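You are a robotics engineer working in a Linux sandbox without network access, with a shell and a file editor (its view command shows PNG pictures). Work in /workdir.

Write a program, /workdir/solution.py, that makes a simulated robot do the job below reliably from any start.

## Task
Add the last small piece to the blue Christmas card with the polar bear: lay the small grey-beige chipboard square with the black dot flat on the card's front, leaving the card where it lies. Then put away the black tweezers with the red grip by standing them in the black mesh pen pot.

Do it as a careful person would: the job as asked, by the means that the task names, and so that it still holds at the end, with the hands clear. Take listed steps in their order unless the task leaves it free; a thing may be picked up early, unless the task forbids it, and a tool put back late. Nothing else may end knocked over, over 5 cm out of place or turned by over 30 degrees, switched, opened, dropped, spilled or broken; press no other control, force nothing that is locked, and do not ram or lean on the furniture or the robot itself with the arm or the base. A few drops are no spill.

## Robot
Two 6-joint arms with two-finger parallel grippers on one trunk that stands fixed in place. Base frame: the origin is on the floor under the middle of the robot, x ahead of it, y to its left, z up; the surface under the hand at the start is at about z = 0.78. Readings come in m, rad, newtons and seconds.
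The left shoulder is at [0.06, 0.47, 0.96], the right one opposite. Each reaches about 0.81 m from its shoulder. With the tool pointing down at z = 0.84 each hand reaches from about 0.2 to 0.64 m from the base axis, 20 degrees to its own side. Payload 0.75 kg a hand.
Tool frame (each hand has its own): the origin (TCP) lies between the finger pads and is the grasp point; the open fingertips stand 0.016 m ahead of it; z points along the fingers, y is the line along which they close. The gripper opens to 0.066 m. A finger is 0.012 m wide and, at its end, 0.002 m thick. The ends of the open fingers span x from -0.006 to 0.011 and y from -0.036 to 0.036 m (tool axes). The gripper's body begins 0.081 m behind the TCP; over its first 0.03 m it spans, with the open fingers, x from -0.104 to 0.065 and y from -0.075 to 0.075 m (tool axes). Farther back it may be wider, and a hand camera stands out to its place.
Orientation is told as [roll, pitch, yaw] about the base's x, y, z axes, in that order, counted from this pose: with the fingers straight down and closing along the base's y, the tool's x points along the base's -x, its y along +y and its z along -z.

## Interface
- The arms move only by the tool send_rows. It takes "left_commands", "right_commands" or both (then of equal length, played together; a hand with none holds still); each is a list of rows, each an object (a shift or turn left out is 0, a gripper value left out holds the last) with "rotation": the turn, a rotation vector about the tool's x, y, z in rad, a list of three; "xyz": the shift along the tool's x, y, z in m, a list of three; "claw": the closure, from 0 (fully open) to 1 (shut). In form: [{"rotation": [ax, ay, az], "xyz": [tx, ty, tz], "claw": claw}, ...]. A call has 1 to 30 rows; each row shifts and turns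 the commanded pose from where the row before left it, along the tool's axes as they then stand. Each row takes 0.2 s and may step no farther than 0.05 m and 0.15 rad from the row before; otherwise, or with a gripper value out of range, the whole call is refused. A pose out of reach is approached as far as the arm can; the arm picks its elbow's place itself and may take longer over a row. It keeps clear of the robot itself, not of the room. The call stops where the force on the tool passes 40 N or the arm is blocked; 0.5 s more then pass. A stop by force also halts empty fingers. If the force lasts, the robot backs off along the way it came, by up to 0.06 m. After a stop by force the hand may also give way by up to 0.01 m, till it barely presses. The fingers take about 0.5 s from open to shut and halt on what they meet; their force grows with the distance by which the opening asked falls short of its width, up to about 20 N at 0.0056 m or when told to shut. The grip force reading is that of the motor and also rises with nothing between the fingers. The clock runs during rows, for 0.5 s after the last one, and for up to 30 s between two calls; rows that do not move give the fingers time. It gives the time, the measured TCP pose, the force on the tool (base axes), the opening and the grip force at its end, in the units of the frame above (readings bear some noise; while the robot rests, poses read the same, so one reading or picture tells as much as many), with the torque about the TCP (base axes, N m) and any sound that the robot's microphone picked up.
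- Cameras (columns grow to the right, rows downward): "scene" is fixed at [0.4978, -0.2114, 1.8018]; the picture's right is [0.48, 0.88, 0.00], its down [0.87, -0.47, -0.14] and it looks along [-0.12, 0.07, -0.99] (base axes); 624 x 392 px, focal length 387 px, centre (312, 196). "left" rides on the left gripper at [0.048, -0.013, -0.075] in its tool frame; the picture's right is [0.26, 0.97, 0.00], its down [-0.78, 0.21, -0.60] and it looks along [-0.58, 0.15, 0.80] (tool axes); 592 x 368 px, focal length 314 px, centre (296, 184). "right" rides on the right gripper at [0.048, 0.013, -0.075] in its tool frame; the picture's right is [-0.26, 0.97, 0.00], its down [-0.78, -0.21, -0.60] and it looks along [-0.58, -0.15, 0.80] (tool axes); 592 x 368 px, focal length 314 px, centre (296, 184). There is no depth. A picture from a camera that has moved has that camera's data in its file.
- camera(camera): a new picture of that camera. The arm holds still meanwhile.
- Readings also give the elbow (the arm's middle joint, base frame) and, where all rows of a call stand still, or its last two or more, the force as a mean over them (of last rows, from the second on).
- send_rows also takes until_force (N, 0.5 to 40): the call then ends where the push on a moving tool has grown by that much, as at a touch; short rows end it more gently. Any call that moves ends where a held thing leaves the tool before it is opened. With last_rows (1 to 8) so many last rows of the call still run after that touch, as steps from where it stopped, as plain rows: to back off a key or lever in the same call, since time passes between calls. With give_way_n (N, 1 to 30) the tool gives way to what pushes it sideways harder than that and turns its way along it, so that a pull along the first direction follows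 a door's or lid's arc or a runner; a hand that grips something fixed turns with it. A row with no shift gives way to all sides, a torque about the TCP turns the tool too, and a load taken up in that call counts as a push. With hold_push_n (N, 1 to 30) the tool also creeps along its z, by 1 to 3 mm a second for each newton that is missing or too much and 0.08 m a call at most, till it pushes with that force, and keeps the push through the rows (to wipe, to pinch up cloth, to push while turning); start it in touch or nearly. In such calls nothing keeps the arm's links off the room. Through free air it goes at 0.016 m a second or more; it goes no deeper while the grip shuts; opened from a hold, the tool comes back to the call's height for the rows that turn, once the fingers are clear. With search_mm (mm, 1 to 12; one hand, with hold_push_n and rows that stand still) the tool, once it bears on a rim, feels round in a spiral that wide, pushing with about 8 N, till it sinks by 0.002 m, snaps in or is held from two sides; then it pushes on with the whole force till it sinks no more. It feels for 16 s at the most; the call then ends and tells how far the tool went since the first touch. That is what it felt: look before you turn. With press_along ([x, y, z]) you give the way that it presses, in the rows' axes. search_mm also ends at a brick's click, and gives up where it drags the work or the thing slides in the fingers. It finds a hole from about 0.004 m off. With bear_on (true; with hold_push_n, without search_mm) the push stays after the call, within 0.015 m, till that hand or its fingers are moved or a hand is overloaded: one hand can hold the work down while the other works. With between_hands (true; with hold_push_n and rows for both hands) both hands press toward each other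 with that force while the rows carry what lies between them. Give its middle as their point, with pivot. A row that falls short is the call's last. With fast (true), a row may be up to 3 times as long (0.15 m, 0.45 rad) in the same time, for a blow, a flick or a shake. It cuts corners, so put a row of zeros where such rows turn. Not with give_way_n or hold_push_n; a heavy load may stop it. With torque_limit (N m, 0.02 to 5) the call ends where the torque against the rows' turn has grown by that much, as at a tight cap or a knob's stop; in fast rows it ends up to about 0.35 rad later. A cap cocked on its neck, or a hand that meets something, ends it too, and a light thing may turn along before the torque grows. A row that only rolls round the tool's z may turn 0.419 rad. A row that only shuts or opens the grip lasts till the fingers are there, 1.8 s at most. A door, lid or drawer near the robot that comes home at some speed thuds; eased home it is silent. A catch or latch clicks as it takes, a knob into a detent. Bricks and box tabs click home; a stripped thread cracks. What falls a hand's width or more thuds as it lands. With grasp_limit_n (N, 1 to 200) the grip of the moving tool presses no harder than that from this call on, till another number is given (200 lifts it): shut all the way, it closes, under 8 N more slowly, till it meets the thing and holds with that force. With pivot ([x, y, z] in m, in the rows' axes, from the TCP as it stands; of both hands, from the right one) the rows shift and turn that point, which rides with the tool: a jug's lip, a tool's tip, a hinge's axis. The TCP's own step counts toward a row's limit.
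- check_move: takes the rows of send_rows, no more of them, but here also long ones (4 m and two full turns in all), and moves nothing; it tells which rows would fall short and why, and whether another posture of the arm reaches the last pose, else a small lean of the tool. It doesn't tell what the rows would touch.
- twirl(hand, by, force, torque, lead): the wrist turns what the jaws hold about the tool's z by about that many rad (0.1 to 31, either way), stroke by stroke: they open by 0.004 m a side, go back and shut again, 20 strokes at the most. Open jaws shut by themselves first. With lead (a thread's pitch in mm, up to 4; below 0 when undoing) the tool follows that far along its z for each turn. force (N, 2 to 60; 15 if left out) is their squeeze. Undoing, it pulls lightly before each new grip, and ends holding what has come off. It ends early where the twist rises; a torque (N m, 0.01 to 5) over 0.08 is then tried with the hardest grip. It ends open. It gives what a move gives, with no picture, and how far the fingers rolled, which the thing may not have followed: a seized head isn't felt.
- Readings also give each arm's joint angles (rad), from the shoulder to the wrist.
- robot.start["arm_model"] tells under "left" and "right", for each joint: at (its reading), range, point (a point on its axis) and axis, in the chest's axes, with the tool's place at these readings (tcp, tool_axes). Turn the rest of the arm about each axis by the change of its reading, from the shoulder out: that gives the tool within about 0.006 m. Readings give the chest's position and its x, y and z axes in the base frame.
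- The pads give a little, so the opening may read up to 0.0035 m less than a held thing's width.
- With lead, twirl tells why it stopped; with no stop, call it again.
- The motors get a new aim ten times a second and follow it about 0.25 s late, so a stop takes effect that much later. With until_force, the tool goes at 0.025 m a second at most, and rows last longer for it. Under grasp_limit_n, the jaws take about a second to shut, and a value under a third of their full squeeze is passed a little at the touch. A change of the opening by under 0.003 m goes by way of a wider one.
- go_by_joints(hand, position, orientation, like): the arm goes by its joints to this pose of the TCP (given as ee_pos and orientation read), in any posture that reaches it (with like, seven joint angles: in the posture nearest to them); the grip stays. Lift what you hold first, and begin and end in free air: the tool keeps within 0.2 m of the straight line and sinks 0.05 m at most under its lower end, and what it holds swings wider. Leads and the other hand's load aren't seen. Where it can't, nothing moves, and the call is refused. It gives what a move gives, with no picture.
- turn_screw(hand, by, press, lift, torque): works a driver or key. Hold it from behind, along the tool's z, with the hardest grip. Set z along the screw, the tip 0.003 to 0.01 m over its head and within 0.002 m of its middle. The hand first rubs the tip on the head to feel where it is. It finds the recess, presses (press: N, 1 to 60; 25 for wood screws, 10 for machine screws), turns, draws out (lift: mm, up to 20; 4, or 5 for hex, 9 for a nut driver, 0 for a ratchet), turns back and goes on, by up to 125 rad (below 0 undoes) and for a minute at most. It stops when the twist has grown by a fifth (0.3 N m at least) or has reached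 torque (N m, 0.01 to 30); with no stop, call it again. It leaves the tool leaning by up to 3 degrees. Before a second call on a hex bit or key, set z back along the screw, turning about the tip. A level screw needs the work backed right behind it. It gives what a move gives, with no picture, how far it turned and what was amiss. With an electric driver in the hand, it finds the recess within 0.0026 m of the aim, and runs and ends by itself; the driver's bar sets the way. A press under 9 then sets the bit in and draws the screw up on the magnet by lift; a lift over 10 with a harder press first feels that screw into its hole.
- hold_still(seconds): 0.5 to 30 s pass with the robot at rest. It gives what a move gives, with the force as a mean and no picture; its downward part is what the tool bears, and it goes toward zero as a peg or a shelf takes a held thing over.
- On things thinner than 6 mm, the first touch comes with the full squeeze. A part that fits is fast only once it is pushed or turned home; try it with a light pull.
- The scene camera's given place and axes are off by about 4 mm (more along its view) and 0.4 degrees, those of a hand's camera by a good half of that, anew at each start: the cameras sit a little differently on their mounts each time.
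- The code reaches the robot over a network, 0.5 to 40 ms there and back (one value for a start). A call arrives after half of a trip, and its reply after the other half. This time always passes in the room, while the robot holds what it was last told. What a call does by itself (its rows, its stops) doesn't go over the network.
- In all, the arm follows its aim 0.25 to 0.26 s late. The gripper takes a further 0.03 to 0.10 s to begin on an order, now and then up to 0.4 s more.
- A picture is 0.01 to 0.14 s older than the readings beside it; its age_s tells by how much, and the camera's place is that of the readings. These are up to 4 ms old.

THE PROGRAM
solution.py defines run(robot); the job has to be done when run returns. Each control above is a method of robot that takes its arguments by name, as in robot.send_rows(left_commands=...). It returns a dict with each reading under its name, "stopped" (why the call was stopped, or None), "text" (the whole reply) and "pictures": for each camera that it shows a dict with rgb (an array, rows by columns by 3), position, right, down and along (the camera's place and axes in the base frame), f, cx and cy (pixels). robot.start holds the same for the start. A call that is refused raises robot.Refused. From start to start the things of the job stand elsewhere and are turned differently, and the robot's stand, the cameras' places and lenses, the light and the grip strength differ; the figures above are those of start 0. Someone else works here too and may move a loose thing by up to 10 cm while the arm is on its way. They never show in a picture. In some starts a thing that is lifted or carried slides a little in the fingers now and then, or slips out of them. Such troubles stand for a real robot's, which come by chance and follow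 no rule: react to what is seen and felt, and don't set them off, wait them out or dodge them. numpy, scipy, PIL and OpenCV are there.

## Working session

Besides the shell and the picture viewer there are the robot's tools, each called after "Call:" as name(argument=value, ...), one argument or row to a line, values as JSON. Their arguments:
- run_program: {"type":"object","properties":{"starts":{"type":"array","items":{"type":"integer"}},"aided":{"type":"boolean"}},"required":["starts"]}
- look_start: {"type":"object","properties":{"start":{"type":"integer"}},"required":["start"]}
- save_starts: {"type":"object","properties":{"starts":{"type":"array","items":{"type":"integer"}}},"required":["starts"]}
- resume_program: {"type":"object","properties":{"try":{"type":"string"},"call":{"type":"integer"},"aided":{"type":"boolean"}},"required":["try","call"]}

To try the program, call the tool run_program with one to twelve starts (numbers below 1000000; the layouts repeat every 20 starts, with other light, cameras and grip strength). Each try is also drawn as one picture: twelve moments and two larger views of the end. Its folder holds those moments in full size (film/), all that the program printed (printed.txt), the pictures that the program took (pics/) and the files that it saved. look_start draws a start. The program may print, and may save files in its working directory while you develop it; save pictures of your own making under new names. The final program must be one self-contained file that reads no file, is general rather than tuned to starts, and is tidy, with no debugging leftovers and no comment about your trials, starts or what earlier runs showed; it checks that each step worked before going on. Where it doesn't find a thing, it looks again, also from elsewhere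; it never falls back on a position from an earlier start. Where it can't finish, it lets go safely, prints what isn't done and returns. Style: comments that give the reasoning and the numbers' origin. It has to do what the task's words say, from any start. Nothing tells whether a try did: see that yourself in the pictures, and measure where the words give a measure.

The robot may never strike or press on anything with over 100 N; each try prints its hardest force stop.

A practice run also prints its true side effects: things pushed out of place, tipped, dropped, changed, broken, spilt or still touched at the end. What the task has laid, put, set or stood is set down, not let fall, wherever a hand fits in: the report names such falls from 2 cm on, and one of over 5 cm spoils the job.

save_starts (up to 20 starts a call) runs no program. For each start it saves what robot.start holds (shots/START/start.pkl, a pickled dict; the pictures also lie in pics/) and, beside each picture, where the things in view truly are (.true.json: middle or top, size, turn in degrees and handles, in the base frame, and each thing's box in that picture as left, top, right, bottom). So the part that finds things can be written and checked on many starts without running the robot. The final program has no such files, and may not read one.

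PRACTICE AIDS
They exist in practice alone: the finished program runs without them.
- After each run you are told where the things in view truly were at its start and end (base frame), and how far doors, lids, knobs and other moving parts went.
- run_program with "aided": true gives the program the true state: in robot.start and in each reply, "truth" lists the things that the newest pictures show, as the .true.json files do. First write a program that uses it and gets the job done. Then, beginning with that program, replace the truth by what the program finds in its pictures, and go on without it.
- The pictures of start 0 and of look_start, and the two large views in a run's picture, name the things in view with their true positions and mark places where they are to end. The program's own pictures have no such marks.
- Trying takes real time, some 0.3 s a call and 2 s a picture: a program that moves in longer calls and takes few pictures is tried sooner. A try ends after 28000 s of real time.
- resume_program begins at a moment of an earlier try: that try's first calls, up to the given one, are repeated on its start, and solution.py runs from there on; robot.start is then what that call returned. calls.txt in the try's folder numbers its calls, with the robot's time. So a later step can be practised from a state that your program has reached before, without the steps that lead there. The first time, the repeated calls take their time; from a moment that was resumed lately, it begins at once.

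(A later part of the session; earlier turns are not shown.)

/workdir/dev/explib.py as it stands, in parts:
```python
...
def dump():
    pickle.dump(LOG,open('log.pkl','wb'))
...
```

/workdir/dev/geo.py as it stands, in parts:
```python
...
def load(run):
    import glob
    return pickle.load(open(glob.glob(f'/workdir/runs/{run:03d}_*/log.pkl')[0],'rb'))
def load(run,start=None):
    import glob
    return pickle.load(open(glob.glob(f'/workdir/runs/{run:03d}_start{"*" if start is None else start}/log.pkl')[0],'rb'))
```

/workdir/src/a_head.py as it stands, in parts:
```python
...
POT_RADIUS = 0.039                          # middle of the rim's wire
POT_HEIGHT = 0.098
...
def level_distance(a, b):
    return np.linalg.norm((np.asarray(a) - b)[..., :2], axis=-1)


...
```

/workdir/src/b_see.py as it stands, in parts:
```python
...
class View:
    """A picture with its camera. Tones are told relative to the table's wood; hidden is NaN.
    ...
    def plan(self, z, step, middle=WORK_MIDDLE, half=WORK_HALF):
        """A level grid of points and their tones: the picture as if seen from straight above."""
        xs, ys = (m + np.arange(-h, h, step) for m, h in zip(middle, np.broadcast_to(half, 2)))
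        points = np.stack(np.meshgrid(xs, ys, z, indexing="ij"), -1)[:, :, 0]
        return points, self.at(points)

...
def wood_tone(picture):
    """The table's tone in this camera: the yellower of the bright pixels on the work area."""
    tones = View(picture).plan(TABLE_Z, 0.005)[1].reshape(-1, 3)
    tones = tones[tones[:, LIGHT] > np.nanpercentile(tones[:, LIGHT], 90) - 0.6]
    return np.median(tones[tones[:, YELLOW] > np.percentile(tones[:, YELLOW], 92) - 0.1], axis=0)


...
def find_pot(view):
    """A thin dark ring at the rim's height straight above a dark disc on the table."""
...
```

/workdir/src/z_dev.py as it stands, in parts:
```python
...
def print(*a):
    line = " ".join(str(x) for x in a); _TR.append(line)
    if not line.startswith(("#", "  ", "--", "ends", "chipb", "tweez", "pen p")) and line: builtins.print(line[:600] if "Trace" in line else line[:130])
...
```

```bash
cd /workdir && cat src/a_head.py src/b_see.py
```

```text
"""Lay the chipboard square on the Christmas card, then stand the tweezers in the pen pot.

The fixed camera tells roughly where things are. The arm's readings are degrees off, so
before a grasp the hand finds its true tilt and height from two pictures of the table's
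texture, and from then on it steers by its own camera. Each thing is looked at again just
before it is touched, and each step is checked and, if need be, done again.

Lengths are in metres and angles in radians, in the base frame unless told otherwise.
"""
import copy
from collections import namedtuple
from contextlib import suppress
from itertools import product

import cv2
import numpy as np
from scipy.ndimage import gaussian_filter, gaussian_filter1d
from scipy.optimize import least_squares
from scipy.spatial.transform import Rotation

DEG = np.pi / 180
UP = np.array([0.0, 0.0, 1.0])

# The room. The table's height is given; the cutting mat on it is 6 mm thick.
TABLE_Z = 0.780
MAT_Z = 0.786
SAFE_Z = 0.93       # with the TCP this high, the fingers pass 3 cm over the pot, the tallest thing
# Middle and half size of the part of the table that the arms can get to.
WORK_MIDDLE = (0.54, -0.05)
WORK_HALF = (0.32, 0.58)

# The things' shapes, measured in rectified close-up pictures.
SQUARE_HALF = np.array([0.0165, 0.018])
SQUARE_TOP = 0.001
DOT_PLACE = np.array([0.0, 0.0045, 0.0])    # from the square's middle
DOT_RADIUS = 0.009
CARD_HALF = np.array([0.0695, 0.0535])      # the card's x runs from its fold to the greeting
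CARD_THICKNESS = 0.003
CARD_TOP = 0.005                            # its raised middle panel
STAMP_X = -0.0125                           # the dark blue frame round the bear
STAMP_HALF = np.array([0.0235, 0.0195])
# The ribbon bow reaches to (-3, -9) mm on the card; here the square lies flat beside it.
LAY_PLACE = np.array([-0.014, 0.011, 0.0])
# On the tweezers, with x along them, from the surface under the spot to grip. That spot is
# on the red pad at their middle, where they are too broad to roll over between the fingers.
PAD = np.array([0.002, 0.0, 0.0125])
PAD_ON_EDGE = np.array([0.002, 0.0055, 0.008])      # after a fall there may be one to either side
PAD_AREA = np.pi * 0.0145 * 0.007
ENDS = np.array([[-0.057, 0.0, 0.005], [0.063, 0.0, 0.005]])
POT_RADIUS = 0.039                          # middle of the rim's wire
POT_HEIGHT = 0.098
POT_FLOOR = 0.003

# The hand, in tool axes, with y counted outward from a finger's inner face: the two corners
# of a fingertip and the edges that run back from them, triangulated with the hand's camera.
TIP_NEAR = np.array([0.0092, 0.0, 0.016])
TIP_FAR = np.array([-0.0012, 0.0, 0.016])
EDGE_NEAR = np.array([0.178, 0.507, -1.0])
EDGE_FAR = np.array([-0.359, 0.098, -1.0])
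FULL_OPENING = 0.066

# A thing's middle at the height of the surface that it lies on, its turn about z, and how it lies.
Thing = namedtuple("Thing", "place yaw on_edge", defaults=[False])


class Setback(Exception):
    """A step did not go as it should; the message tells what was seen or felt."""


# ---------------------------------------------------------------- geometry

def rotation(vector):
    return Rotation.from_rotvec(vector).as_matrix()


def rotation_vector(matrix):
    return Rotation.from_matrix(matrix).as_rotvec()


def heading(angle):
    """Level unit vectors at these angles from the x axis."""
    return np.stack([np.cos(angle), np.sin(angle), np.zeros_like(angle)], -1)


def direction(vector):
    return np.arctan2(vector[1], vector[0])


def circle(count):
    return heading(np.linspace(0, 2 * np.pi, count, endpoint=False))


def wrapped(angle, period=2 * np.pi):
    return (angle + period / 2) % period - period / 2


def level_distance(a, b):
    return np.linalg.norm((np.asarray(a) - b)[..., :2], axis=-1)


def on_thing(thing, points):
    """Points given in a thing's own axes, in the base frame."""
    return thing.place + np.asarray(points) @ rotation(UP * thing.yaw).T


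def rectangle(half, count):
    """Points along a rectangle's sides, clear of its corners, and their outward normals."""
    normals = np.repeat(circle(4), count, axis=0)
    along = np.tile(np.linspace(-0.8, 0.8, count), 4)[:, None] * np.cross(UP, normals)
    return (normals + along) * [*half, 0], normals


def hand_axes(yaw, pitch=0.0, roll=0.0):
    """Tool axes with the fingers down, then swung toward yaw by pitch and to its left by roll."""
    return Rotation.from_euler("ZXY", [yaw, roll, -pitch]).as_matrix() @ np.diag([-1.0, 1.0, -1.0])


def hand_yaw(axes):
    return np.arctan2(-axes[0, 1], axes[1, 1])


# ---------------------------------------------------------------- pictures

LIGHT, RED, YELLOW = range(3)


def tones_of(rgb):
    """Log brightness, red over green and green over blue: light and colour cast only shift them."""
    red, green, blue = np.moveaxis(np.log(np.asarray(rgb, np.float32) + 4), -1, 0)
    return np.dstack([(red + green + blue) / 3, red - green, green - blue])


def sample(image, pixels):
    """The image's values at these (column, row) places; NaN outside it."""
    places = np.clip(pixels, -9, 9999).astype(np.float32).reshape(-1, pixels.shape[-2], 2)
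    values = cv2.remap(image, places, None, cv2.INTER_LINEAR, borderValue=(np.nan,) * 3)
    return values.reshape(pixels.shape[:-1] + image.shape[2:])


def capped(values, cap):
    """Evidence from -1 to 1; what is hidden counts neither for nor against."""
    return np.nan_to_num(np.clip(values / cap, -1, 1))


class View:
    """A picture with its camera. Tones are told relative to the table's wood; hidden is NaN.

    On that scale the mat is about (0.1, -0.10, -0.23), the card (0.1, -0.28, -0.23), the red
    pad (-1.0, 0.85, -0.17), and black things are below -0.8 in light.
    """

    def __init__(self, picture, wood=0.0):
        self.tones = tones_of(picture["rgb"]) - np.float32(wood)
        self.position = np.array(picture["position"], float)
        axes = np.column_stack([picture["right"], picture["down"], picture["along"]])
        self.axes = Rotation.from_matrix(axes).as_matrix()
        self.focal = picture["f"]
        self.centre = np.array([picture["cx"], picture["cy"]]) - 0.5

    def project(self, points):
        local = (points - self.position) @ self.axes
        return self.centre + self.focal * local[..., :2] / np.maximum(local[..., 2:], 1e-4)

    def rays(self, pixels):
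        return (pixels - self.centre) / self.focal @ self.axes[:, :2].T + self.axes[:, 2]

    def on_level(self, pixels, z):
        rays = self.rays(pixels)
        return self.position + rays * (z - self.position[2]) / rays[..., 2:]

    def at(self, points):
        return sample(self.tones, self.project(points))

    def plan(self, z, step, middle=WORK_MIDDLE, half=WORK_HALF):
        """A level grid of points and their tones: the picture as if seen from straight above."""
        xs, ys = (m + np.arange(-h, h, step) for m, h in zip(middle, np.broadcast_to(half, 2)))
        points = np.stack(np.meshgrid(xs, ys, z, indexing="ij"), -1)[:, :, 0]
        return points, self.at(points)

    def hide(self, points):
        """Blank out what lies behind the solid with these corners, with 2 pixels to spare."""
        hull = cv2.convexHull(np.int32(np.round(self.project(points))))
        hidden = cv2.fillConvexPoly(np.zeros(self.tones.shape[:2], np.uint8), hull, 1)
        self.tones[cv2.dilate(hidden, np.ones((5, 5))) > 0] = np.nan

    def moved(self, pivot, turn, shift):
        other = copy.copy(self)
        other.axes = turn @ self.axes
        other.position = pivot + turn @ (self.position - pivot) + shift
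        return other


def wood_tone(picture):
    """The table's tone in this camera: the yellower of the bright pixels on the work area."""
    tones = View(picture).plan(TABLE_Z, 0.005)[1].reshape(-1, 3)
    tones = tones[tones[:, LIGHT] > np.nanpercentile(tones[:, LIGHT], 90) - 0.6]
    return np.median(tones[tones[:, YELLOW] > np.percentile(tones[:, YELLOW], 92) - 0.1], axis=0)


def is_wood(tones):
    return (np.abs(tones) < [0.8, 0.1, 0.11]).all(-1)


def is_mat(tones):
    return (np.abs(tones - [0, -0.10, -0.23]) < [0.7, 0.08, 0.1]).all(-1)


def surface_under(view, place, radius):
    """The height of the table or of the mat, whichever shows more of round this place."""
    tones = view.plan(TABLE_Z, 0.003, place, radius)[1]
    return MAT_Z if is_mat(tones).sum() > 2 * is_wood(tones).sum() else TABLE_Z


def set_on_surface(view, point, top, radius):
    """The foot of a thing whose top, this high above its surface, shows where the point does."""
    z = surface_under(view, point, radius)
    return view.on_level(view.project(point), z + top) - UP * top


def ring_steps(image, inner, outer, count):
    """Round each cell of a plan, by direction: how the value rises from one radius to the other."""
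    def shifted(offset):
        matrix = np.float32([[1, 0, -offset[1]], [0, 1, -offset[0]]])
        return cv2.warpAffine(image, matrix, image.shape[::-1], borderValue=np.nan)
    return np.array([shifted(way * outer) - shifted(way * inner) for way in circle(count)])


def peak(score):
    return np.unravel_index(np.argmax(score), score.shape)


def fit_outline(image, outline, guess, spread):
    """Fit outline(parameters) = (pixels, pixels just outside them) to edges where the image rises.

    Gives the parameters and the share of the outline that lies within a pixel of such an edge.
    """
    found = guess = np.array(guess, float)
    for reach in (8, 4, 3):
        pixels, outside = outline(found)
        normals = (outside - pixels) / np.linalg.norm(outside - pixels, axis=1, keepdims=True)
        steps = np.arange(-reach - 2, reach + 2.05, 0.1)
        profiles = sample(image, pixels[:, None] + normals[:, None] * steps[:, None])
        slopes = gaussian_filter1d(profiles, 8, axis=1, order=1, truncate=2.5)[:, 20:-20]
        slopes = np.nan_to_num(slopes)
        seen = slopes.max(1) > 0
        edges = pixels + normals * steps[20 + slopes.argmax(1), None]

        def misses(parameters):
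            return ((outline(parameters)[0] - edges) * normals).sum(1)[seen]

        found = least_squares(lambda x: np.r_[misses(x), 0.5 * (x - guess) / spread], found,
                              loss="soft_l1", f_scale=0.5, x_scale=spread).x
    return found, np.sum(np.abs(misses(found)) < 1) / len(pixels)


# ---------------------------------------------------------------- finding the things

def find_square(view, before=None):
    """A black disc with light all round it, on a board that differs in hue from what it lies on.

    Far things seen at a slant can look like that, so a hand looks only near where it was before.
    """
    step = 0.0015
    middle, half = (before.place, 0.1) if before else ((*WORK_MIDDLE, TABLE_Z), WORK_HALF)
    points, tones = view.plan(middle[2] + SQUARE_TOP, step, middle, half)
    # The dot is glossy: under a highlight it is hardly darker than the board, but still bluer.
    inner, outer = DOT_RADIUS - 0.0035, DOT_RADIUS + 0.0035
    rises = ring_steps(tones @ np.float32([1, 2, 2]), inner / step, outer / step, 12)
    score = np.sort(np.nan_to_num(rises), axis=0)[2]
    for _ in range(6):
        if score.max() < 0.5:
            break
        near = level_distance(points, points[peak(score)]) < 0.02
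        dot = points[near & (score > 0.6 * score.max())].mean(0)
        score[near] = 0
        foot = dot - UP * SQUARE_TOP if before else set_on_surface(view, dot, SQUARE_TOP, 0.05)
        square = board_round(view, foot)
        if square:
            return square
    return None


def board_round(view, dot):
    """The square whose dot is here, or None if no such board shows round it."""
    top = UP * SQUARE_TOP
    ring = view.at(dot + top + circle(24) * (DOT_RADIUS + 0.003))
    if np.isnan(ring).mean() > 0.5:
        return None
    board = np.nanmedian(ring, axis=0)
    if not (abs(board[RED] + 0.02) < 0.1 and -0.25 < board[YELLOW] < -0.04):
        return None
    hues = cv2.GaussianBlur(view.tones - board, (3, 3), 0)[..., [RED, YELLOW]]
    unlike = np.minimum(np.linalg.norm(hues, axis=-1), 0.15)
    sides, normals = rectangle(SQUARE_HALF, 10)

    def outline(x, margin=0.0):
        thing = Thing(dot + top + [x[0], x[1], 0], x[2])
        return [view.project(on_thing(thing, (sides - DOT_PLACE) * x[3] + normals * out))
                for out in (-margin, 0.002)]

    def contrast(yaw):
        inside, outside = outline([0, 0, yaw, 1], 0.002)
        return capped(sample(unlike, outside) - sample(unlike, inside), 0.1).mean()

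    yaw = max(np.arange(0, 360, 4) * DEG, key=contrast)
    # The board's edges reach 0.34 or more, those round other black spots up to 0.25.
    if contrast(yaw) < 0.28:
        return None
    x, _ = fit_outline(unlike, outline, [0, 0, yaw, 1], np.array([0.001, 0.001, 0.05, 0.03]))
    return Thing(on_thing(Thing(dot + [x[0], x[1], 0], x[2]), -DOT_PLACE * x[3]), x[2])


def find_card(view, before=None):
    """A blue rectangle of the card's size; the frame round the bear tells its top from its foot.

    A quarter of it has to show, which rules out the other blue things on the table. Near where
    it was seen before, and turned much as it was, less will do. Such a view may hide whole sides,
    so the card stays where it was unless 2 cm of an edge speak for a shift (of up to 3 cm).
    """
    step = 0.002
    middle, half, yaws, least = WORK_MIDDLE, WORK_HALF, np.arange(0, 360, 4) * DEG, 0.25
    if before:
        middle, half, yaws, least = before.place, 0.2, before.yaw + np.arange(-21, 22, 3) * DEG, 0.08
    points, tones = view.plan(TABLE_Z + CARD_TOP, step, middle, half)
    # Where the camera's red is overexposed, the mat looks as blue as the card, but plain.
    patterned = cv2.morphologyEx(np.nan_to_num(tones[..., RED]), cv2.MORPH_GRADIENT, np.ones((9, 9))) > 0.1
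    blue = patterned & (tones[..., LIGHT] > -0.7) & (tones[..., RED] < -0.18)
    evidence = np.float32(blue - 1.0 * is_wood(tones) - 0.2 * is_mat(tones))
    deep = np.float32(capped(np.minimum(tones[..., RED] + 0.3, 0), -0.4) * blue)
    cells = np.mgrid[-45:46, -45:46].transpose(1, 2, 0) * step
    doubt = 0.02 * np.minimum(level_distance(points, before.place), 0.03) / step ** 2 if before else 0
    best, card = -np.inf, None
    for yaw in yaws:
        local = cells @ rotation(UP * yaw)[:2, :2]
        edge = (np.abs(local) - CARD_HALF).max(-1)
        frame = np.abs((np.abs(local - [STAMP_X, 0]) - STAMP_HALF).max(-1))
        score = cv2.filter2D(evidence, -1, np.float32(edge < 0), borderType=cv2.BORDER_CONSTANT)
        score += cv2.filter2D(deep, -1, np.float32(3 * (frame < 0.003) - (frame < 0.009))) - doubt
        if score.max() > best:
            best, card = score.max(), Thing(points[peak(score)], yaw)
    if best * step ** 2 < least * 4 * CARD_HALF.prod():
        return None
    return Thing(set_on_surface(view, card.place, CARD_TOP, 0.1), card.yaw)


def find_pot(view):
    """A thin dark ring at the rim's height straight above a dark disc on the table."""
    step = 0.002
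    points, low = view.plan(TABLE_Z + POT_FLOOR, step)
    high = view.plan(TABLE_Z + POT_HEIGHT - 0.001, step)[1]
    rim = ring_steps(high[..., LIGHT], POT_RADIUS / step, POT_RADIUS / step + 3, 36)
    foot = ring_steps(low[..., LIGHT], POT_RADIUS / step - 4, POT_RADIUS / step + 3, 36)
    score = (2 * capped(rim, 0.9).mean(0) + capped(foot, 0.4).mean(0)) / 3
    if score.max() < 0.45:
        return None
    return Thing(points[peak(score)] - UP * POT_FLOOR, 0.0)


def find_rim(view, pot, reach):
    """The pot within this reach of where it was, by its rim alone, which is near the hand's camera.

    That makes the hand's tilt matter little, and the rim's size in the picture tells its height.
    The fingers and the tweezers hide up to two thirds of it. Other dark edges can pass for a
    quarter of a rim, so it takes more than that to believe that the pot has been moved.
    """
    step = 0.001
    best, found = 0.23, None
    for rise in np.arange(-0.014, 0.015, 0.002):
        points, tones = view.plan(TABLE_Z + POT_HEIGHT + rise, step, pot.place, POT_RADIUS + reach)
        rim = ring_steps(tones[..., LIGHT], POT_RADIUS / step, POT_RADIUS / step + 2.5, 48)
        score = capped(rim, 0.9).mean(0) - 0.08 * (level_distance(points, pot.place) > 0.025)
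        if score.max() > best:
            best, found = score.max(), Thing(points[peak(score)] - UP * POT_HEIGHT, 0.0)
    return found


def is_pad(tones):
    return (tones[..., RED] > 0.3) & (tones[..., YELLOW] < 0.02) & (tones[..., LIGHT] > -2.0)


def find_tweezers(view, before=None):
    """Lying tweezers: a red patch in the middle of a thin dark line.

    The place is that of the spot to grip. The yaw is toward the points, or the same way as before.
    """
    step = 0.001
    points, tones = view.plan(MAT_Z + PAD[2], step)
    red = is_pad(tones)
    # Lying on edge they show just a sliver of the pad on either side; these count as one patch.
    count, labels = cv2.connectedComponents(cv2.dilate(np.uint8(red), np.ones((11, 11))))
    yaws, offsets = np.arange(0, 360, 2) * DEG, np.arange(-16, 17) * step
    grid = (heading(yaws)[:, None, None] * np.linspace(0.02, 0.05, 11)[:, None, None]
            + heading(yaws + np.pi / 2)[:, None, None] * offsets[:, None])
    best, found = 0.35, None
    for label in range(1, count):
        patch = points[red & (labels == label)]
        size = len(patch) * step ** 2 / PAD_AREA
        if not 0.05 < size < 2.5:
            continue
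        # From above, a third of a pad shows at most when they lie on edge.
        on_edge = before.on_edge if before else size < 0.6
        ahead, aside, top = PAD_ON_EDGE if on_edge else PAD
        pad = set_on_surface(view, patch.mean(0), top, 0.04)
        unmoved = before and level_distance(pad, before.place) < 0.02
        # By direction from the pad and offset to the side: is it darker there than 10 mm either way?
        light = np.exp(view.at(pad + UP * PAD[2] / 2 + grid)[..., LIGHT])
        ridge = np.fmin(light[..., :-20], light[..., 20:]) - light[..., 10:-10]
        dark, seen = capped(ridge, 0.35).sum(1), np.isfinite(ridge).sum(1)
        dark, seen = (half + np.roll(half, len(yaws) // 2, axis=0)[:, ::-1] for half in (dark, seen))
        score = gaussian_filter(dark / np.maximum(seen, 10), 1.5, mode=["wrap", "nearest"])
        if unmoved:
            score += 0.25   # the fingers, as dark as the tweezers, may be right beside them by now
        if score.max() > best:
            best, turn = score.max(), peak(score)[0]
            ways = [turn, turn - len(yaws) // 2]
            # Less black shows toward the points than toward the handle.
            way = min(ways, key=lambda i: abs(wrapped(yaws[i] - before.yaw)) if before
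                      else np.sum(light[i, :, 8:-8] < 0.4))
            # On edge their curved ends stand up, which a low camera takes for a turn.
            yaw = before.yaw if on_edge and unmoved else yaws[way]
            # And from 3 degrees to one side, only the pad on that side shows.
            side = np.clip(np.sin(direction(view.position - pad) - yaw) / (3 * DEG), -1, 1)
            found = Thing(on_thing(Thing(pad, yaw), [-ahead, -side * aside, 0]), yaw, on_edge)
    return found


def shows_in_pot(view, pot):
    """Whether the tweezers' pad shows halfway down inside the pot: 10 square mm of it at least."""
    points, tones = view.plan(pot.place[2] + POT_HEIGHT / 2, 0.001, pot.place, POT_RADIUS)
    return is_pad(tones)[level_distance(points, pot.place) < 0.03].sum() >= 10


# ---------------------------------------------------------------- the hand's true pose

def texture(view, place, step):
    """A plan of the fine grain of the surface round this place, and where it is bare."""
    points, tones = view.plan(place[2], step, place, 0.13)
    smooth = cv2.GaussianBlur(tones, (7, 7), 0)
    on_mat = place[2] > (TABLE_Z + MAT_Z) / 2
    bare = is_mat(smooth) if on_mat else is_wood(smooth)
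    if on_mat and bare.any():
        # White things on the mat are yellower than it by 0.06 or more.
        bare &= smooth[..., YELLOW] < np.percentile(smooth[bare, YELLOW], 15) + 0.05
    bare = cv2.erode(np.float32(bare), np.ones((7, 7)))
    light = np.nan_to_num(tones[..., LIGHT])
    shade = cv2.GaussianBlur(light * bare, (0, 0), 3) / (cv2.GaussianBlur(bare, (0, 0), 3) + 1e-6)
    return points, (cv2.GaussianBlur(light, (0, 0), 0.8) - shade) * bare, bare


def match_texture(first, second, place, reach):
    """Pixels in two views that show the same patch, each pair with a weight by direction.

    Wood grain fixes a patch across the grain far better than along it, hence the weights.
    """
    step, half = 0.0005, 16
    points, grain_a, bare_a = texture(first, place, step)
    _, grain_b, bare_b = texture(second, place, step)
    usable = cv2.blur(bare_a * bare_b, (2 * half + 1,) * 2) > 0.7
    wide = half + reach
    pairs = []
    for i in range(wide, len(points) - wide, 12):
        for j in range(wide, len(points) - wide, 12):
            if not usable[i, j]:
                continue
            score = cv2.matchTemplate(grain_b[i - wide:i + wide + 1, j - wide:j + wide + 1],
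                                      grain_a[i - half:i + half + 1, j - half:j + half + 1],
                                      cv2.TM_CCOEFF_NORMED)
            u, v = peak(score)
            if score[u, v] < 0.5 or min(u, v) == 0 or max(u, v) == 2 * reach:
                continue
            # A paraboloid through the peak and its neighbours gives the fraction of a cell.
            s = score[u - 1:u + 2, v - 1:v + 2].astype(float)
            mixed = (s[0, 2] + s[2, 0] - s[0, 0] - s[2, 2]) / 4
            bend = [[2 * s[1, 1] - s[0, 1] - s[2, 1], mixed], [mixed, 2 * s[1, 1] - s[1, 0] - s[1, 2]]]
            sharpness, ways = np.linalg.eigh(bend)
            if sharpness[0] < 1e-4:
                continue
            fraction = np.linalg.solve(bend, [s[2, 1] - s[0, 1], s[1, 2] - s[1, 0]]) / 2
            if np.abs(fraction).max() < 1.5:
                shift = np.r_[(fraction + [u, v] - reach) * step, 0]
                pairs.append((first.project(points[i, j]), second.project(points[i, j] + shift),
                              (ways * np.sqrt(sharpness / sharpness[1])).T))
    if len(pairs) < 25:
        raise Setback("too little of the table's texture shows to level the hand")
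    return map(np.array, zip(*pairs))


def level_error(views, pivots, places):
    """The turn and rise of the hand that make two views agree, which show one thing at these places."""
    # Unknowns and their likely sizes: the turn (the 2 to 6 degrees given), the rise, and the
    # far smaller turn and shift by which the error changes from one view to the other.
    spread = np.r_[[4 * DEG] * 3, 0.005, [0.25 * DEG] * 3, [0.0006] * 3]

    def corrected(x):
        return (views[0].moved(pivots[0], rotation(x[:3] + x[4:7]), UP * x[3] + x[7:]),
                views[1].moved(pivots[1], rotation(x[:3]), UP * x[3]))

    def misses(x, z, pixels_a, pixels_b, weights):
        a, b = corrected(x)
        return np.einsum("nij,nj->ni", weights, (a.on_level(pixels_a, z) - b.on_level(pixels_b, z))[:, :2])

    def fitted(x, matches, trust):
        return least_squares(lambda x: np.r_[(misses(x, *matches) * trust).ravel(), x / spread], x,
                             x_scale=spread).x

    # The thing gives a first fit, close enough not to mistake a line of the mat's grid for the next.
    pixels = [view.project(place[None]) for view, place in zip(views, places)]
    x = fitted(np.zeros(10), (places[1][2], *pixels, np.eye(2)[None]), 1 / 0.0007)
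    place = np.r_[places[1][:2], surface_under(views[0], places[0], 0.12)]
    for reach, tolerances in ((7, (2e-3, 1e-3, 4e-4)), (5, (4e-4, 2e-4)), (4, (2e-4, 1e-4))):
        matches = place[2], *match_texture(*corrected(x), place, reach)
        # Narrowing the tolerance sheds false matches and things that stand above the surface.
        for tolerance in tolerances:
            squares = (misses(x, *matches) ** 2).sum(1, keepdims=True)
            x = fitted(x, matches, tolerance / (tolerance ** 2 + squares))
    # By chance, at most one match in seven would come within 0.3 mm in a search of 2 mm.
    if np.mean(squares < 0.0003 ** 2) < 0.25:
        raise Setback("two pictures of the table do not agree")
    return rotation(x[:3]), x[3]
```

```bash
cd /workdir && cat dev/rv.py dev/pics.py dev/tr.sh; cat src/z_dev.py; ls runs | tail -15; ls runs/067_start208 runs/067_start208/pics | head -80
```

```text
# helper: exec the sources; hv(run,start,n) = the view that the program had at call n
import sys,glob,pickle,re
exec(''.join(open(f'/workdir/src/{f}').read() for f in('a_head.py','b_see.py','c_arm.py','d_job.py')))
np.set_printoptions(suppress=True,linewidth=200,precision=3)
class _R:
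    def camera(s,camera): return s.r
_L={}
def hv(run,start,n):
    k=f'/workdir/runs/{run:03d}_start{start}/log.pkl'
    if k not in _L: _L.clear();_L[k]=(pickle.load(open(k,'rb')),{})
    L,arms=_L[k];e=[e for e in L if e['tag']=='pic' and e['n']>=n][0]
    if e['cam']=='scene': return View(e['r']['pictures']['scene'],wood_tone(L[0]['r']['pictures']['scene']))
    if e['cam'] not in arms: r=_R();r.start=L[0]['r'];arms[e['cam']]=Arm(r,e['cam'])
    a=arms[e['cam']];a.reply=e['last'];a.twist,a.rise,a.mount,a.mount_quality=e['twist'],e['rise'],e['mount'],1;a.robot.r=e['r'];return a.look()
def scenes(run,start):
    hv(run,start,0);return [e['n'] for e in list(_L.values())[0][0] if e.get('cam')=='scene']
# pics.py cols scale crop(x0,y0,x1,y1 or -) run:start:n,n,n ...
import sys;sys.path.insert(0,'/workdir/dev')
from geo import *
cols,scale=int(sys.argv[1]),float(sys.argv[2]);crop=None if sys.argv[3]=='-' else [int(x) for x in sys.argv[3].split(',')]
ims=[];lab=[]
for a in sys.argv[4:]:
    run,start,ns=a.split(':');L=load(int(run),start)
    for n in ns.split(','):
        e=[e for e in L if e['tag']=='pic' and e['n']>=int(n)][0]
        im=np.ascontiguousarray(e['r']['pictures'][e['cam']]['rgb'][...,::-1])
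        if crop: im=im[crop[1]:crop[3],crop[0]:crop[2]]
        im=(255*(im/255.)**0.7).astype('uint8')
        ims.append(im);lab.append(f"s{start} #{e['n']}")
mont(ims,cols,'/tmp/a.png',scale,lab)
grep -v "find_pot\|shows_in\|find_square\|find_card\|0.2499\|0.93  \]\|look\| grip " /workdir/runs/$1/trace.txt | sed -e 's/deg \[[^]]*\]//' -e 's/F \[[^]]*\]//' | cut -c1-150


# ================================================================ DEV ONLY
import pickle, time as _time, traceback
np.set_printoptions(suppress=True, linewidth=200, precision=4)
LOG = []
import builtins
_TR = []
def print(*a):
    line = " ".join(str(x) for x in a); _TR.append(line)
    if not line.startswith(("#", "  ", "--", "ends", "chipb", "tweez", "pen p")) and line: builtins.print(line[:600] if "Trace" in line else line[:130])
def _truth(r):
    o = []
    for t in r.get("truth", []):
        if t["name"] in ("chipboard square", "tweezers", "pen pot", "card front"):
            k = (tuple(t["centre"]), t.get("yaw"), t.get("tilt"), t.get("now"))
            if _truth.last.get(t["name"]) != k:
                o.append(f"{t['name'][:8]}{list(k[0])} y{k[1]} t{k[2]}" + (f" now{k[3]}" if k[3] else ""))
            _truth.last[t["name"]] = k
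    return " ".join(o)
_truth.last = {}
class _Spy:
    def __init__(s, robot):
        s.r = robot; s.start = robot.start; s.Refused = robot.Refused; s.n = 0
        LOG.append(dict(tag="start", r=robot.start)); s.last = robot.start
    def __getattr__(s, name):
        def call(**kw):
            r = getattr(s.r, name)(**kw); s.n += 1
            if name != "camera": s.last = r
            LOG.append(dict(tag="pic" if name == "camera" else name, r=r, kw=kw, cam=kw.get("camera"), last=s.last, n=s.n))
            return r
        return call
def _wrap(name):
    f = getattr(Arm, name)
    def g(self, *a, **k):
        n0 = self.robot.n; res = "!"
        try:
            res = f(self, *a, **k); return res
        finally:
            p, R = self.pose; o = ""
            if name in ("move", "touch_down"):
                o = f"to {np.round(a[0], 4)} err {((p - a[0]) * 1e3).round(1)} deg {(rotation_vector(R @ a[1].T) / DEG).round(1)} F {self.reply[self.side + '_ft_force']}"
            if name == "level": o = f"twist {(rotation_vector(self.twist) / DEG).round(1)} rise {self.rise * 1e3:.1f}"
            if name == "look":
                LOG[-1].update(twist=self.twist, rise=self.rise, mount=self.mount)
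            print(f"#{self.robot.n}({self.robot.n - n0}) t{self.reply['time_s']} {self.side[0]} {name} {o} w{self.opening * 1e3:.1f}/{self.reply[self.side + '_grasp_force']}",
                  "!" if isinstance(res, str) else "", _truth(LOG[-1]["r"]))
    setattr(Arm, name, g)
for _n in ("move", "touch_down", "grip", "level", "look", "set_opening"): _wrap(_n)
def _wrapf(name):
    f = globals()[name]
    def g(*a, **k):
        r = f(*a, **k)
        print("   ", name, None if r is None else f"{(r.place * 1e3).round(1)} y{r.yaw / DEG:.1f}" if isinstance(r, Thing) else r)
        return r
    globals()[name] = g
for _n in ("find_square", "find_card", "find_pot", "find_rim", "find_tweezers", "shows_in_pot"): _wrapf(_n)
SQUARE = SQUARE._replace(finder=find_square); TWEEZERS = TWEEZERS._replace(finder=find_tweezers)
def trace(arm, tag):
    print("--", tag); arm.look()
_run = run
def run(robot):
    print(_truth(robot.start))
    spy = _Spy(robot)
    try: _run(spy); spy.camera(camera="scene"); print("# end", _truth(LOG[-1]["r"]))
    except Exception: print("Trace", traceback.format_exc()[-550:])
    finally: pickle.dump(LOG, open("log.pkl", "wb")); open("trace.txt", "w").write("\n".join(_TR) + "\n")
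064_start205
065_start201
066_start201
067_start206
067_start207
067_start208
067_start209
067_start210
067_start211
067_start212
067_start213
067_start214
067_start215
067_start216
067_start217
runs/067_start208:
calls.txt
film
film.png
log.pkl
pics
printed.txt
solution.py
trace.txt

runs/067_start208/pics:
000_left.json
000_left.png
000_right.json
000_right.png
000_scene.json
000_scene.png
005_scene.json
005_scene.png
009_right.json
009_right.png
011_right.json
011_right.png
015_right.json
015_right.png
020_right.json
020_right.png
028_right.json
028_right.png
038_right.json
038_right.png
044_scene.json
044_scene.png
048_right.json
048_right.png
050_right.json
050_right.png
058_right.json
058_right.png
062_right.json
062_right.png
087_scene.json
087_scene.png
091_right.json
091_right.png
093_right.json
093_right.png
097_right.json
097_right.png
099_right.json
099_right.png
104_scene.json
104_scene.png
108_right.json
108_right.png
110_right.json
110_right.png
115_right.json
115_right.png
119_right.json
119_right.png
124_scene.json
124_scene.png
127_right.json
127_right.png
130_right.json
130_right.png
136_right.json
136_right.png
139_right.json
139_right.png
144_scene.json
144_scene.png
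147_right.json
147_right.png
149_right.json
149_right.png
154_right.json
154_right.png
157_right.json
```

```bash
cd /workdir && cat > dev/inpot.py <<'EOF'
exec(open('/workdir/dev/rv.py').read())
import os
from multiprocessing import Pool
def one(d):
    try: L=pickle.load(open(d+'/log.pkl','rb'))
    except Exception: return []
    if 'scene' not in L[0]['r'].get('pictures',{}): return []
    try: wood=wood_tone(L[0]['r']['pictures']['scene'])
    except Exception: return []
    out=[]
    for e in L:
        if e.get('cam')=='scene' and 'truth' in e['r']:
            T={t['name']:t for t in e['r']['truth']}
            if 'pen pot' not in T: continue
            v=View(e['r']['pictures']['scene'],wood)
            pc=np.array(T['pen pot']['centre'])
            tw=np.array(T['tweezers']['centre']) if 'tweezers' in T else None
            inside = tw is not None and level_distance(tw,pc)<0.04 and tw[2]>0.81
            pot=find_pot(v)
            if pot is None: continue
            pts,tones=v.plan(pot.place[2]+POT_HEIGHT/2,0.001,pot.place,POT_RADIUS)
            out.append(dict(d=d[-12:],n=e['n'],inside=bool(inside),tw=tw,tones=tones,near=level_distance(pts,pot.place)<0.03,wood=wood))
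    return out
if __name__=='__main__':
    ds=sorted(glob.glob('/workdir/runs/0[2-9][0-9]_start*'))
    with Pool(os.cpu_count()) as p: R=sum(p.map(one,ds),[])
    pickle.dump(R,open('/tmp/inpot.pkl','wb'));print(len(R),sum(r['inside'] for r in R))
EOF
nproc; time python dev/inpot.py
```

```text
2
677 192
real	2m27.771s
user	4m0.842s
sys	0m42.082s
```

```bash
cd /workdir && sh dev/tr.sh 067_start208 | sed -n '18,110p'
```

```text
#30(1) t55.7 r move to [ 0.3478 -0.1028  0.8692] err [ 0.2 -2.9 -0.1]   w65.9/0.0  
    find_tweezers [ 685.1 -194.3  786. ] y76.0
#37(1) t74.4 r move to [ 0.6284 -0.3022  0.8764] err [ 0.7 -0.1  1.2]   w65.9/0.0  
    find_tweezers [ 686.5 -190.6  786. ] y76.0
#39(1) t76.0 r move to [ 0.6518 -0.2557  0.8458] err [ 0.6 -0.2 -1.3]   w65.9/0.0  
    find_tweezers [ 686.5 -194.   786. ] y76.0
#40(0) t76.0 r level twist [-1.8 -1.7 -0.4] rise 2.6 w65.9/0.0  
    find_tweezers [ 690.3 -192.5  786. ] y76.0
#41(1) t80.7 r set_opening  w33.0/0.0  
#45(4) t91.0 r move to [ 0.6864 -0.1959  0.8204] err [-0.2 -0.3 -2. ]   w28.3/0.1  
    find_tweezers [ 690.3 -192.3  786. ] y90.0
#48(2) t94.1 r touch_down to [ 0.6864 -0.1957  0.8074] err [1.5 0.9 1.4]   w28.2/0.1  
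    find_tweezers [ 689.1 -194.   786. ] y76.0
#53(1) t98.4 r set_opening  w15.0/6.1  tweezers[0.691, -0.191, 0.791] y-103.0 t5
#54(1) t99.3 r set_opening  w15.0/5.7  tweezers[0.691, -0.19, 0.791] y-103.0 t5
#55(1) t100.2 r set_opening  w15.0/5.7  
#56(1) t101.7 r move to [ 0.6894 -0.1929  0.8278] err [-0.7  0.8 -0.9]   w15.0/5.8  tweezers[0.69, -0.189, 0.809] y-103.0 t5
Setback: stopped in row 14 (right hand): the held thing left the tool; the commanded pose is now the measured one
#58(1) t105.8 r set_opening  w0.0/15.4  tweezers[0.658, -0.227, 0.794] y-99.0 t90
#59(1) t107.5 r set_opening  w20.0/0.0  
#61(2) t111.3 r move to [ 0.6669 -0.28    0.8535] err [ 0.2 -2.1 -3.2]   w20.0/0.2  
#62(1) t112.8 r set_opening  w32.0/0.2  
#65(3) t119.0 r move to [ 0.6672 -0.2817  0.8767] err [-0.3  0.  -1.2]   w32.0/0.1  
#68(1) t129.7 r set_opening  w65.9/0.1  
    find_tweezers [ 653.5 -232.6  786. ] y82.0
#71(1) t138.4 r move to [ 0.6164 -0.3488  0.8764] err [ 1.1 -1.4  1.8]   w65.9/0.1  
    find_tweezers [ 663.3 -219.9  786. ] y82.0
#73(1) t140.0 r move to [ 0.6404 -0.29    0.8458] err [-1.  -0.7 -1.2]   w65.9/0.1  
    find_tweezers [ 662.6 -224.1  786. ] y82.0
#74(0) t140.0 r level twist [-1.7 -2.2  0.1] rise 1.3 w65.9/0.1  
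    find_tweezers [ 664.6 -225.6  786. ] y82.0
#75(1) t144.8 r set_opening  w27.7/0.1  
#76(1) t148.5 r move to [ 0.6613 -0.2296  0.8203] err [ 0.4  1.3 -0.8]   w26.9/0.1  
    find_tweezers [ 662.  -234.9  786. ] y82.0
#78(1) t151.2 r move to [ 0.6586 -0.2388  0.8203] err [ 1.  -1.   0.4]   w26.9/0.0  
    find_tweezers None
Setback: the hand does not see the tweezers at the same place as before
#82(1) t161.3 r set_opening  w65.8/0.0  
    find_tweezers [ 654.4 -231.2  786. ] y82.0
#85(1) t170.4 r move to [ 0.6173 -0.3473  0.8764] err [ 1.4 -0.7  0.2]   w65.8/0.1  
    find_tweezers [ 663.  -221.1  786. ] y82.0
#87(1) t172.0 r move to [ 0.6401 -0.2912  0.8458] err [-0.9 -1.3 -0.5]   w65.8/0.1  
    find_tweezers [ 662.6 -223.4  786. ] y82.0
#88(0) t172.0 r level twist [-1.4 -2.4  0.2] rise 1.4 w65.8/0.1  
    find_tweezers [ 664.7 -224.1  786. ] y82.0
#89(1) t176.2 r set_opening  w26.9/0.1  
#91(2) t182.3 r move to [ 0.6614 -0.2281  0.8203] err [0.9 0.1 0.2]   w26.9/0.0  
    find_tweezers [ 663.8 -229.3  786. ] y82.0
#95(3) t188.1 r move to [ 0.6605 -0.2333  0.8203] err [-0.3  0.  -0.5]   w26.9/0.1  
    find_tweezers None
Setback: the hand does not see the tweezers at the same place as before
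#99(1) t198.1 r set_opening  w65.9/0.0  
    find_tweezers [ 654.  -231.2  786. ] y82.0
#102(1) t207.2 r move to [ 0.6169 -0.3473  0.8764] err [0.1 0.2 0.4]   w65.9/0.0  
    find_tweezers [ 663.1 -220.   786. ] y82.0
#104(1) t208.8 r move to [ 0.6401 -0.2901  0.8458] err [-0.4 -0.1 -1.6]   w65.9/0.1  
    find_tweezers [ 662.5 -224.4  786. ] y82.0
#105(0) t208.8 r level twist [-1.7 -2.2  0.3] rise 2.1 w65.9/0.1  
    find_tweezers [ 664.8 -224.7  786. ] y82.0
#106(1) t213.0 r set_opening  w26.9/0.0  
#109(3) t220.2 r move to [ 0.6614 -0.2286  0.8203] err [-0.5  0.7 -1.1]   w26.9/0.1  
    find_tweezers [ 662.7 -233.1  786. ] y82.0
#112(2) t225.0 r move to [ 0.6593 -0.237   0.8203] err [-0.7  0.7 -0.9]   w26.9/0.0  
    find_tweezers None
Setback: the hand does not see the tweezers at the same place as before
#116(1) t234.9 r set_opening  w65.9/0.0  
    find_tweezers [ 653.2 -232.4  786. ] y82.0
#119(1) t243.8 r move to [ 0.6161 -0.3485  0.8764] err [0.3 0.7 0.4]   w65.9/0.0  
    find_tweezers [ 662.9 -220.7  786. ] y82.0
#121(1) t245.4 r move to [ 0.64   -0.2908  0.8458] err [-0.4 -1.1  0.1]   w65.9/0.1  
    find_tweezers [ 662.8 -223.6  786. ] y82.0
#122(0) t245.4 r level twist [-1.7 -2.2 -0. ] rise 1.7 w65.9/0.1  
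    find_tweezers [ 665.2 -225.   786. ] y82.0
#123(1) t250.3 r set_opening  w26.9/0.1  
#125(2) t256.4 r move to [ 0.6619 -0.2289  0.8203] err [ 1.9 -0.5  0. ]   w26.9/0.1  
    find_tweezers [ 665.5 -222.5  786. ] y82.0
#128(2) t260.8 r move to [ 0.6622 -0.2265  0.8203] err [-0.4 -0.1 -1.5]   w26.9/0.0  
    find_tweezers None
Setback: the hand does not see the tweezers at the same place as before
#132(1) t270.8 r set_opening  w65.9/0.1  
    find_tweezers [ 653.3 -231.4  786. ] y82.0
#135(1) t279.8 r move to [ 0.6162 -0.3475  0.8764] err [ 0.9 -0.2  0.4]   w65.9/0.2  
    find_tweezers [ 662.4 -219.7  786. ] y82.0
#137(1) t281.4 r move to [ 0.6395 -0.2898  0.8458] err [-0.8  0.1  0.3]   w65.9/0.2  
    find_tweezers [ 662.8 -223.5  786. ] y82.0
#138(0) t281.4 r level twist [-1.6 -2.2 -0.1] rise 1.6 w65.9/0.2  
    find_tweezers [ 665.1 -224.9  786. ] y82.0
#139(1) t285.5 r set_opening  w26.9/0.0  
#140(1) t289.4 r move to [ 0.6618 -0.2289  0.8203] err [-1.2  0.1 -1.2]   w26.9/0.0  
    find_tweezers [ 662.9 -232.8  786. ] y82.0
#143(2) t294.0 r move to [ 0.6596 -0.2368  0.8203] err [-0.7  1.8  0.2]   w26.9/0.0  
    find_tweezers None
Setback: the hand does not see the tweezers at the same place as before
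```

```bash
cd /workdir && python dev/pics.py 2 1.3 - 67:208:72,74,77,79,92,96 && sh dev/tr.sh 067_start208 | sed -n '111,170p'
```

```text
#147(1) t303.9 r set_opening  w65.9/0.0  
    find_tweezers [ 654.6 -231.4  786. ] y82.0
#150(1) t312.5 r move to [ 0.6175 -0.3476  0.8764] err [ 0.1 -1.1 -0.1]   w65.9/0.0  
    find_tweezers [ 662.9 -220.3  786. ] y82.0
#152(1) t314.1 r move to [ 0.64   -0.2904  0.8458] err [-1.  -0.5 -0.7]   w65.9/0.1  
    find_tweezers [ 662.5 -224.   786. ] y82.0
#153(0) t314.1 r level twist [-1.4 -2.4  0.3] rise 1.3 w65.9/0.1  
    find_tweezers [ 664.7 -224.7  786. ] y82.0
#154(1) t318.2 r set_opening  w26.9/0.1  
#155(1) t322.1 r move to [ 0.6614 -0.2287  0.8203] err [-0.2  1.   1.3]   w26.9/0.0  
    find_tweezers [ 664.2 -228.1  786. ] y82.0
#158(2) t326.5 r move to [ 0.6609 -0.2321  0.8203] err [ 0.6  0.4 -0.3]   w26.9/0.0  
    find_tweezers None
Setback: the hand does not see the tweezers at the same place as before
#162(1) t335.9 r set_opening  w65.9/0.1  
    find_tweezers [ 654.7 -231.9  786. ] y82.0
#165(1) t344.5 r move to [ 0.6176 -0.3481  0.8764] err [-0.6  0.2  0.7]   w65.9/0.0  
    find_tweezers [ 662.6 -220.4  786. ] y82.0
#167(1) t346.1 r move to [ 0.6397 -0.2905  0.8458] err [-0.8 -1.2 -2.1]   w65.9/0.2  
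    find_tweezers [ 663.3 -223.9  786. ] y82.0
#168(0) t346.1 r level twist [-1.5 -2.3  0.2] rise 1.8 w65.9/0.2  
    find_tweezers [ 665.6 -223.5  786. ] y82.0
#169(1) t350.1 r set_opening  w25.9/0.1  
#170(1) t354.0 r move to [ 0.6623 -0.2275  0.8203] err [-0.7  1.3 -0.6]   w25.9/0.0  
    find_tweezers [ 664.6 -229.7  786. ] y82.0
#174(3) t359.9 r move to [ 0.6613 -0.2336  0.8203] err [ 1.  -0.3  1. ]   w25.9/0.0  
    find_tweezers [ 665.8 -224.2  786. ] y82.0
#177(2) t364.2 r move to [ 0.6624 -0.2282  0.8203] err [ 0.7  0.2 -1. ]   w25.9/0.1  
    find_tweezers [ 665.  -225.4  786. ] y82.0
#180(2) t367.3 r touch_down to [ 0.6617 -0.2294  0.8073] err [2.4 0.6 4.7]   w25.8/0.1  
#181(1) t368.8 r move to [ 0.6641 -0.2288  0.825 ] err [1.1 0.1 3.3]   w25.9/0.0  tweezers[0.659, -0.227, 0.794] y-100.0 t90
#182(1) t369.8 r set_opening  w22.9/0.0  
#183(1) t372.3 r move to [ 0.6629 -0.2205  0.8201] err [-1.1  0.2 -0.1]   w22.9/0.0  
    find_tweezers [ 667.  -229.5  786. ] y82.0
#185(1) t374.5 r move to [ 0.6649 -0.2245  0.8201] err [-0.4  0.   0.7]   w22.9/0.0  
    find_tweezers [ 665.6 -227.4  786. ] y82.0
#188(2) t377.6 r touch_down to [ 0.6635 -0.2224  0.8071] err [ 3.2 -0.2  1.6]   w22.9/0.2  tweezers[0.66, -0.227, 0.794] y-101.0 t90
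    find_tweezers [ 667.9 -224.4  786. ] y82.0
#194(1) t383.4 r set_opening  w7.4/4.7  tweezers[0.664, -0.23, 0.794] y-112.0 t91
#195(1) t384.4 r set_opening  w7.4/4.7  
#196(1) t385.3 r set_opening  w7.4/6.3  
#197(1) t386.8 r move to [ 0.6671 -0.2193  0.8269] err [-0.4  0.6 -1.1]   w7.4/5.8  tweezers[0.663, -0.229, 0.811] y-112.0 t91
Setback: stopped in row 13 (right hand): the held thing left the tool; the commanded pose is now the measured one
#199(1) t390.7 r set_opening  w0.0/10.5  tweezers[0.711, -0.318, 0.795] y-65.0 t180
#200(1) t392.2 r set_opening  w20.0/0.0  
#202(2) t396.1 r move to [ 0.6562 -0.2963  0.8467] err [1.  1.9 1.6]   w20.0/0.0  
#203(1) t397.6 r set_opening  w32.0/0.0  
#204(1) t399.8 r move to [ 0.657  -0.2946  0.873 ] err [-0.7 -0.7 -1.7]   w32.0/0.0  
#207(1) t410.9 r set_opening  w65.9/0.1  
Not done: the tweezers are not seen in the pot.
# end 
```

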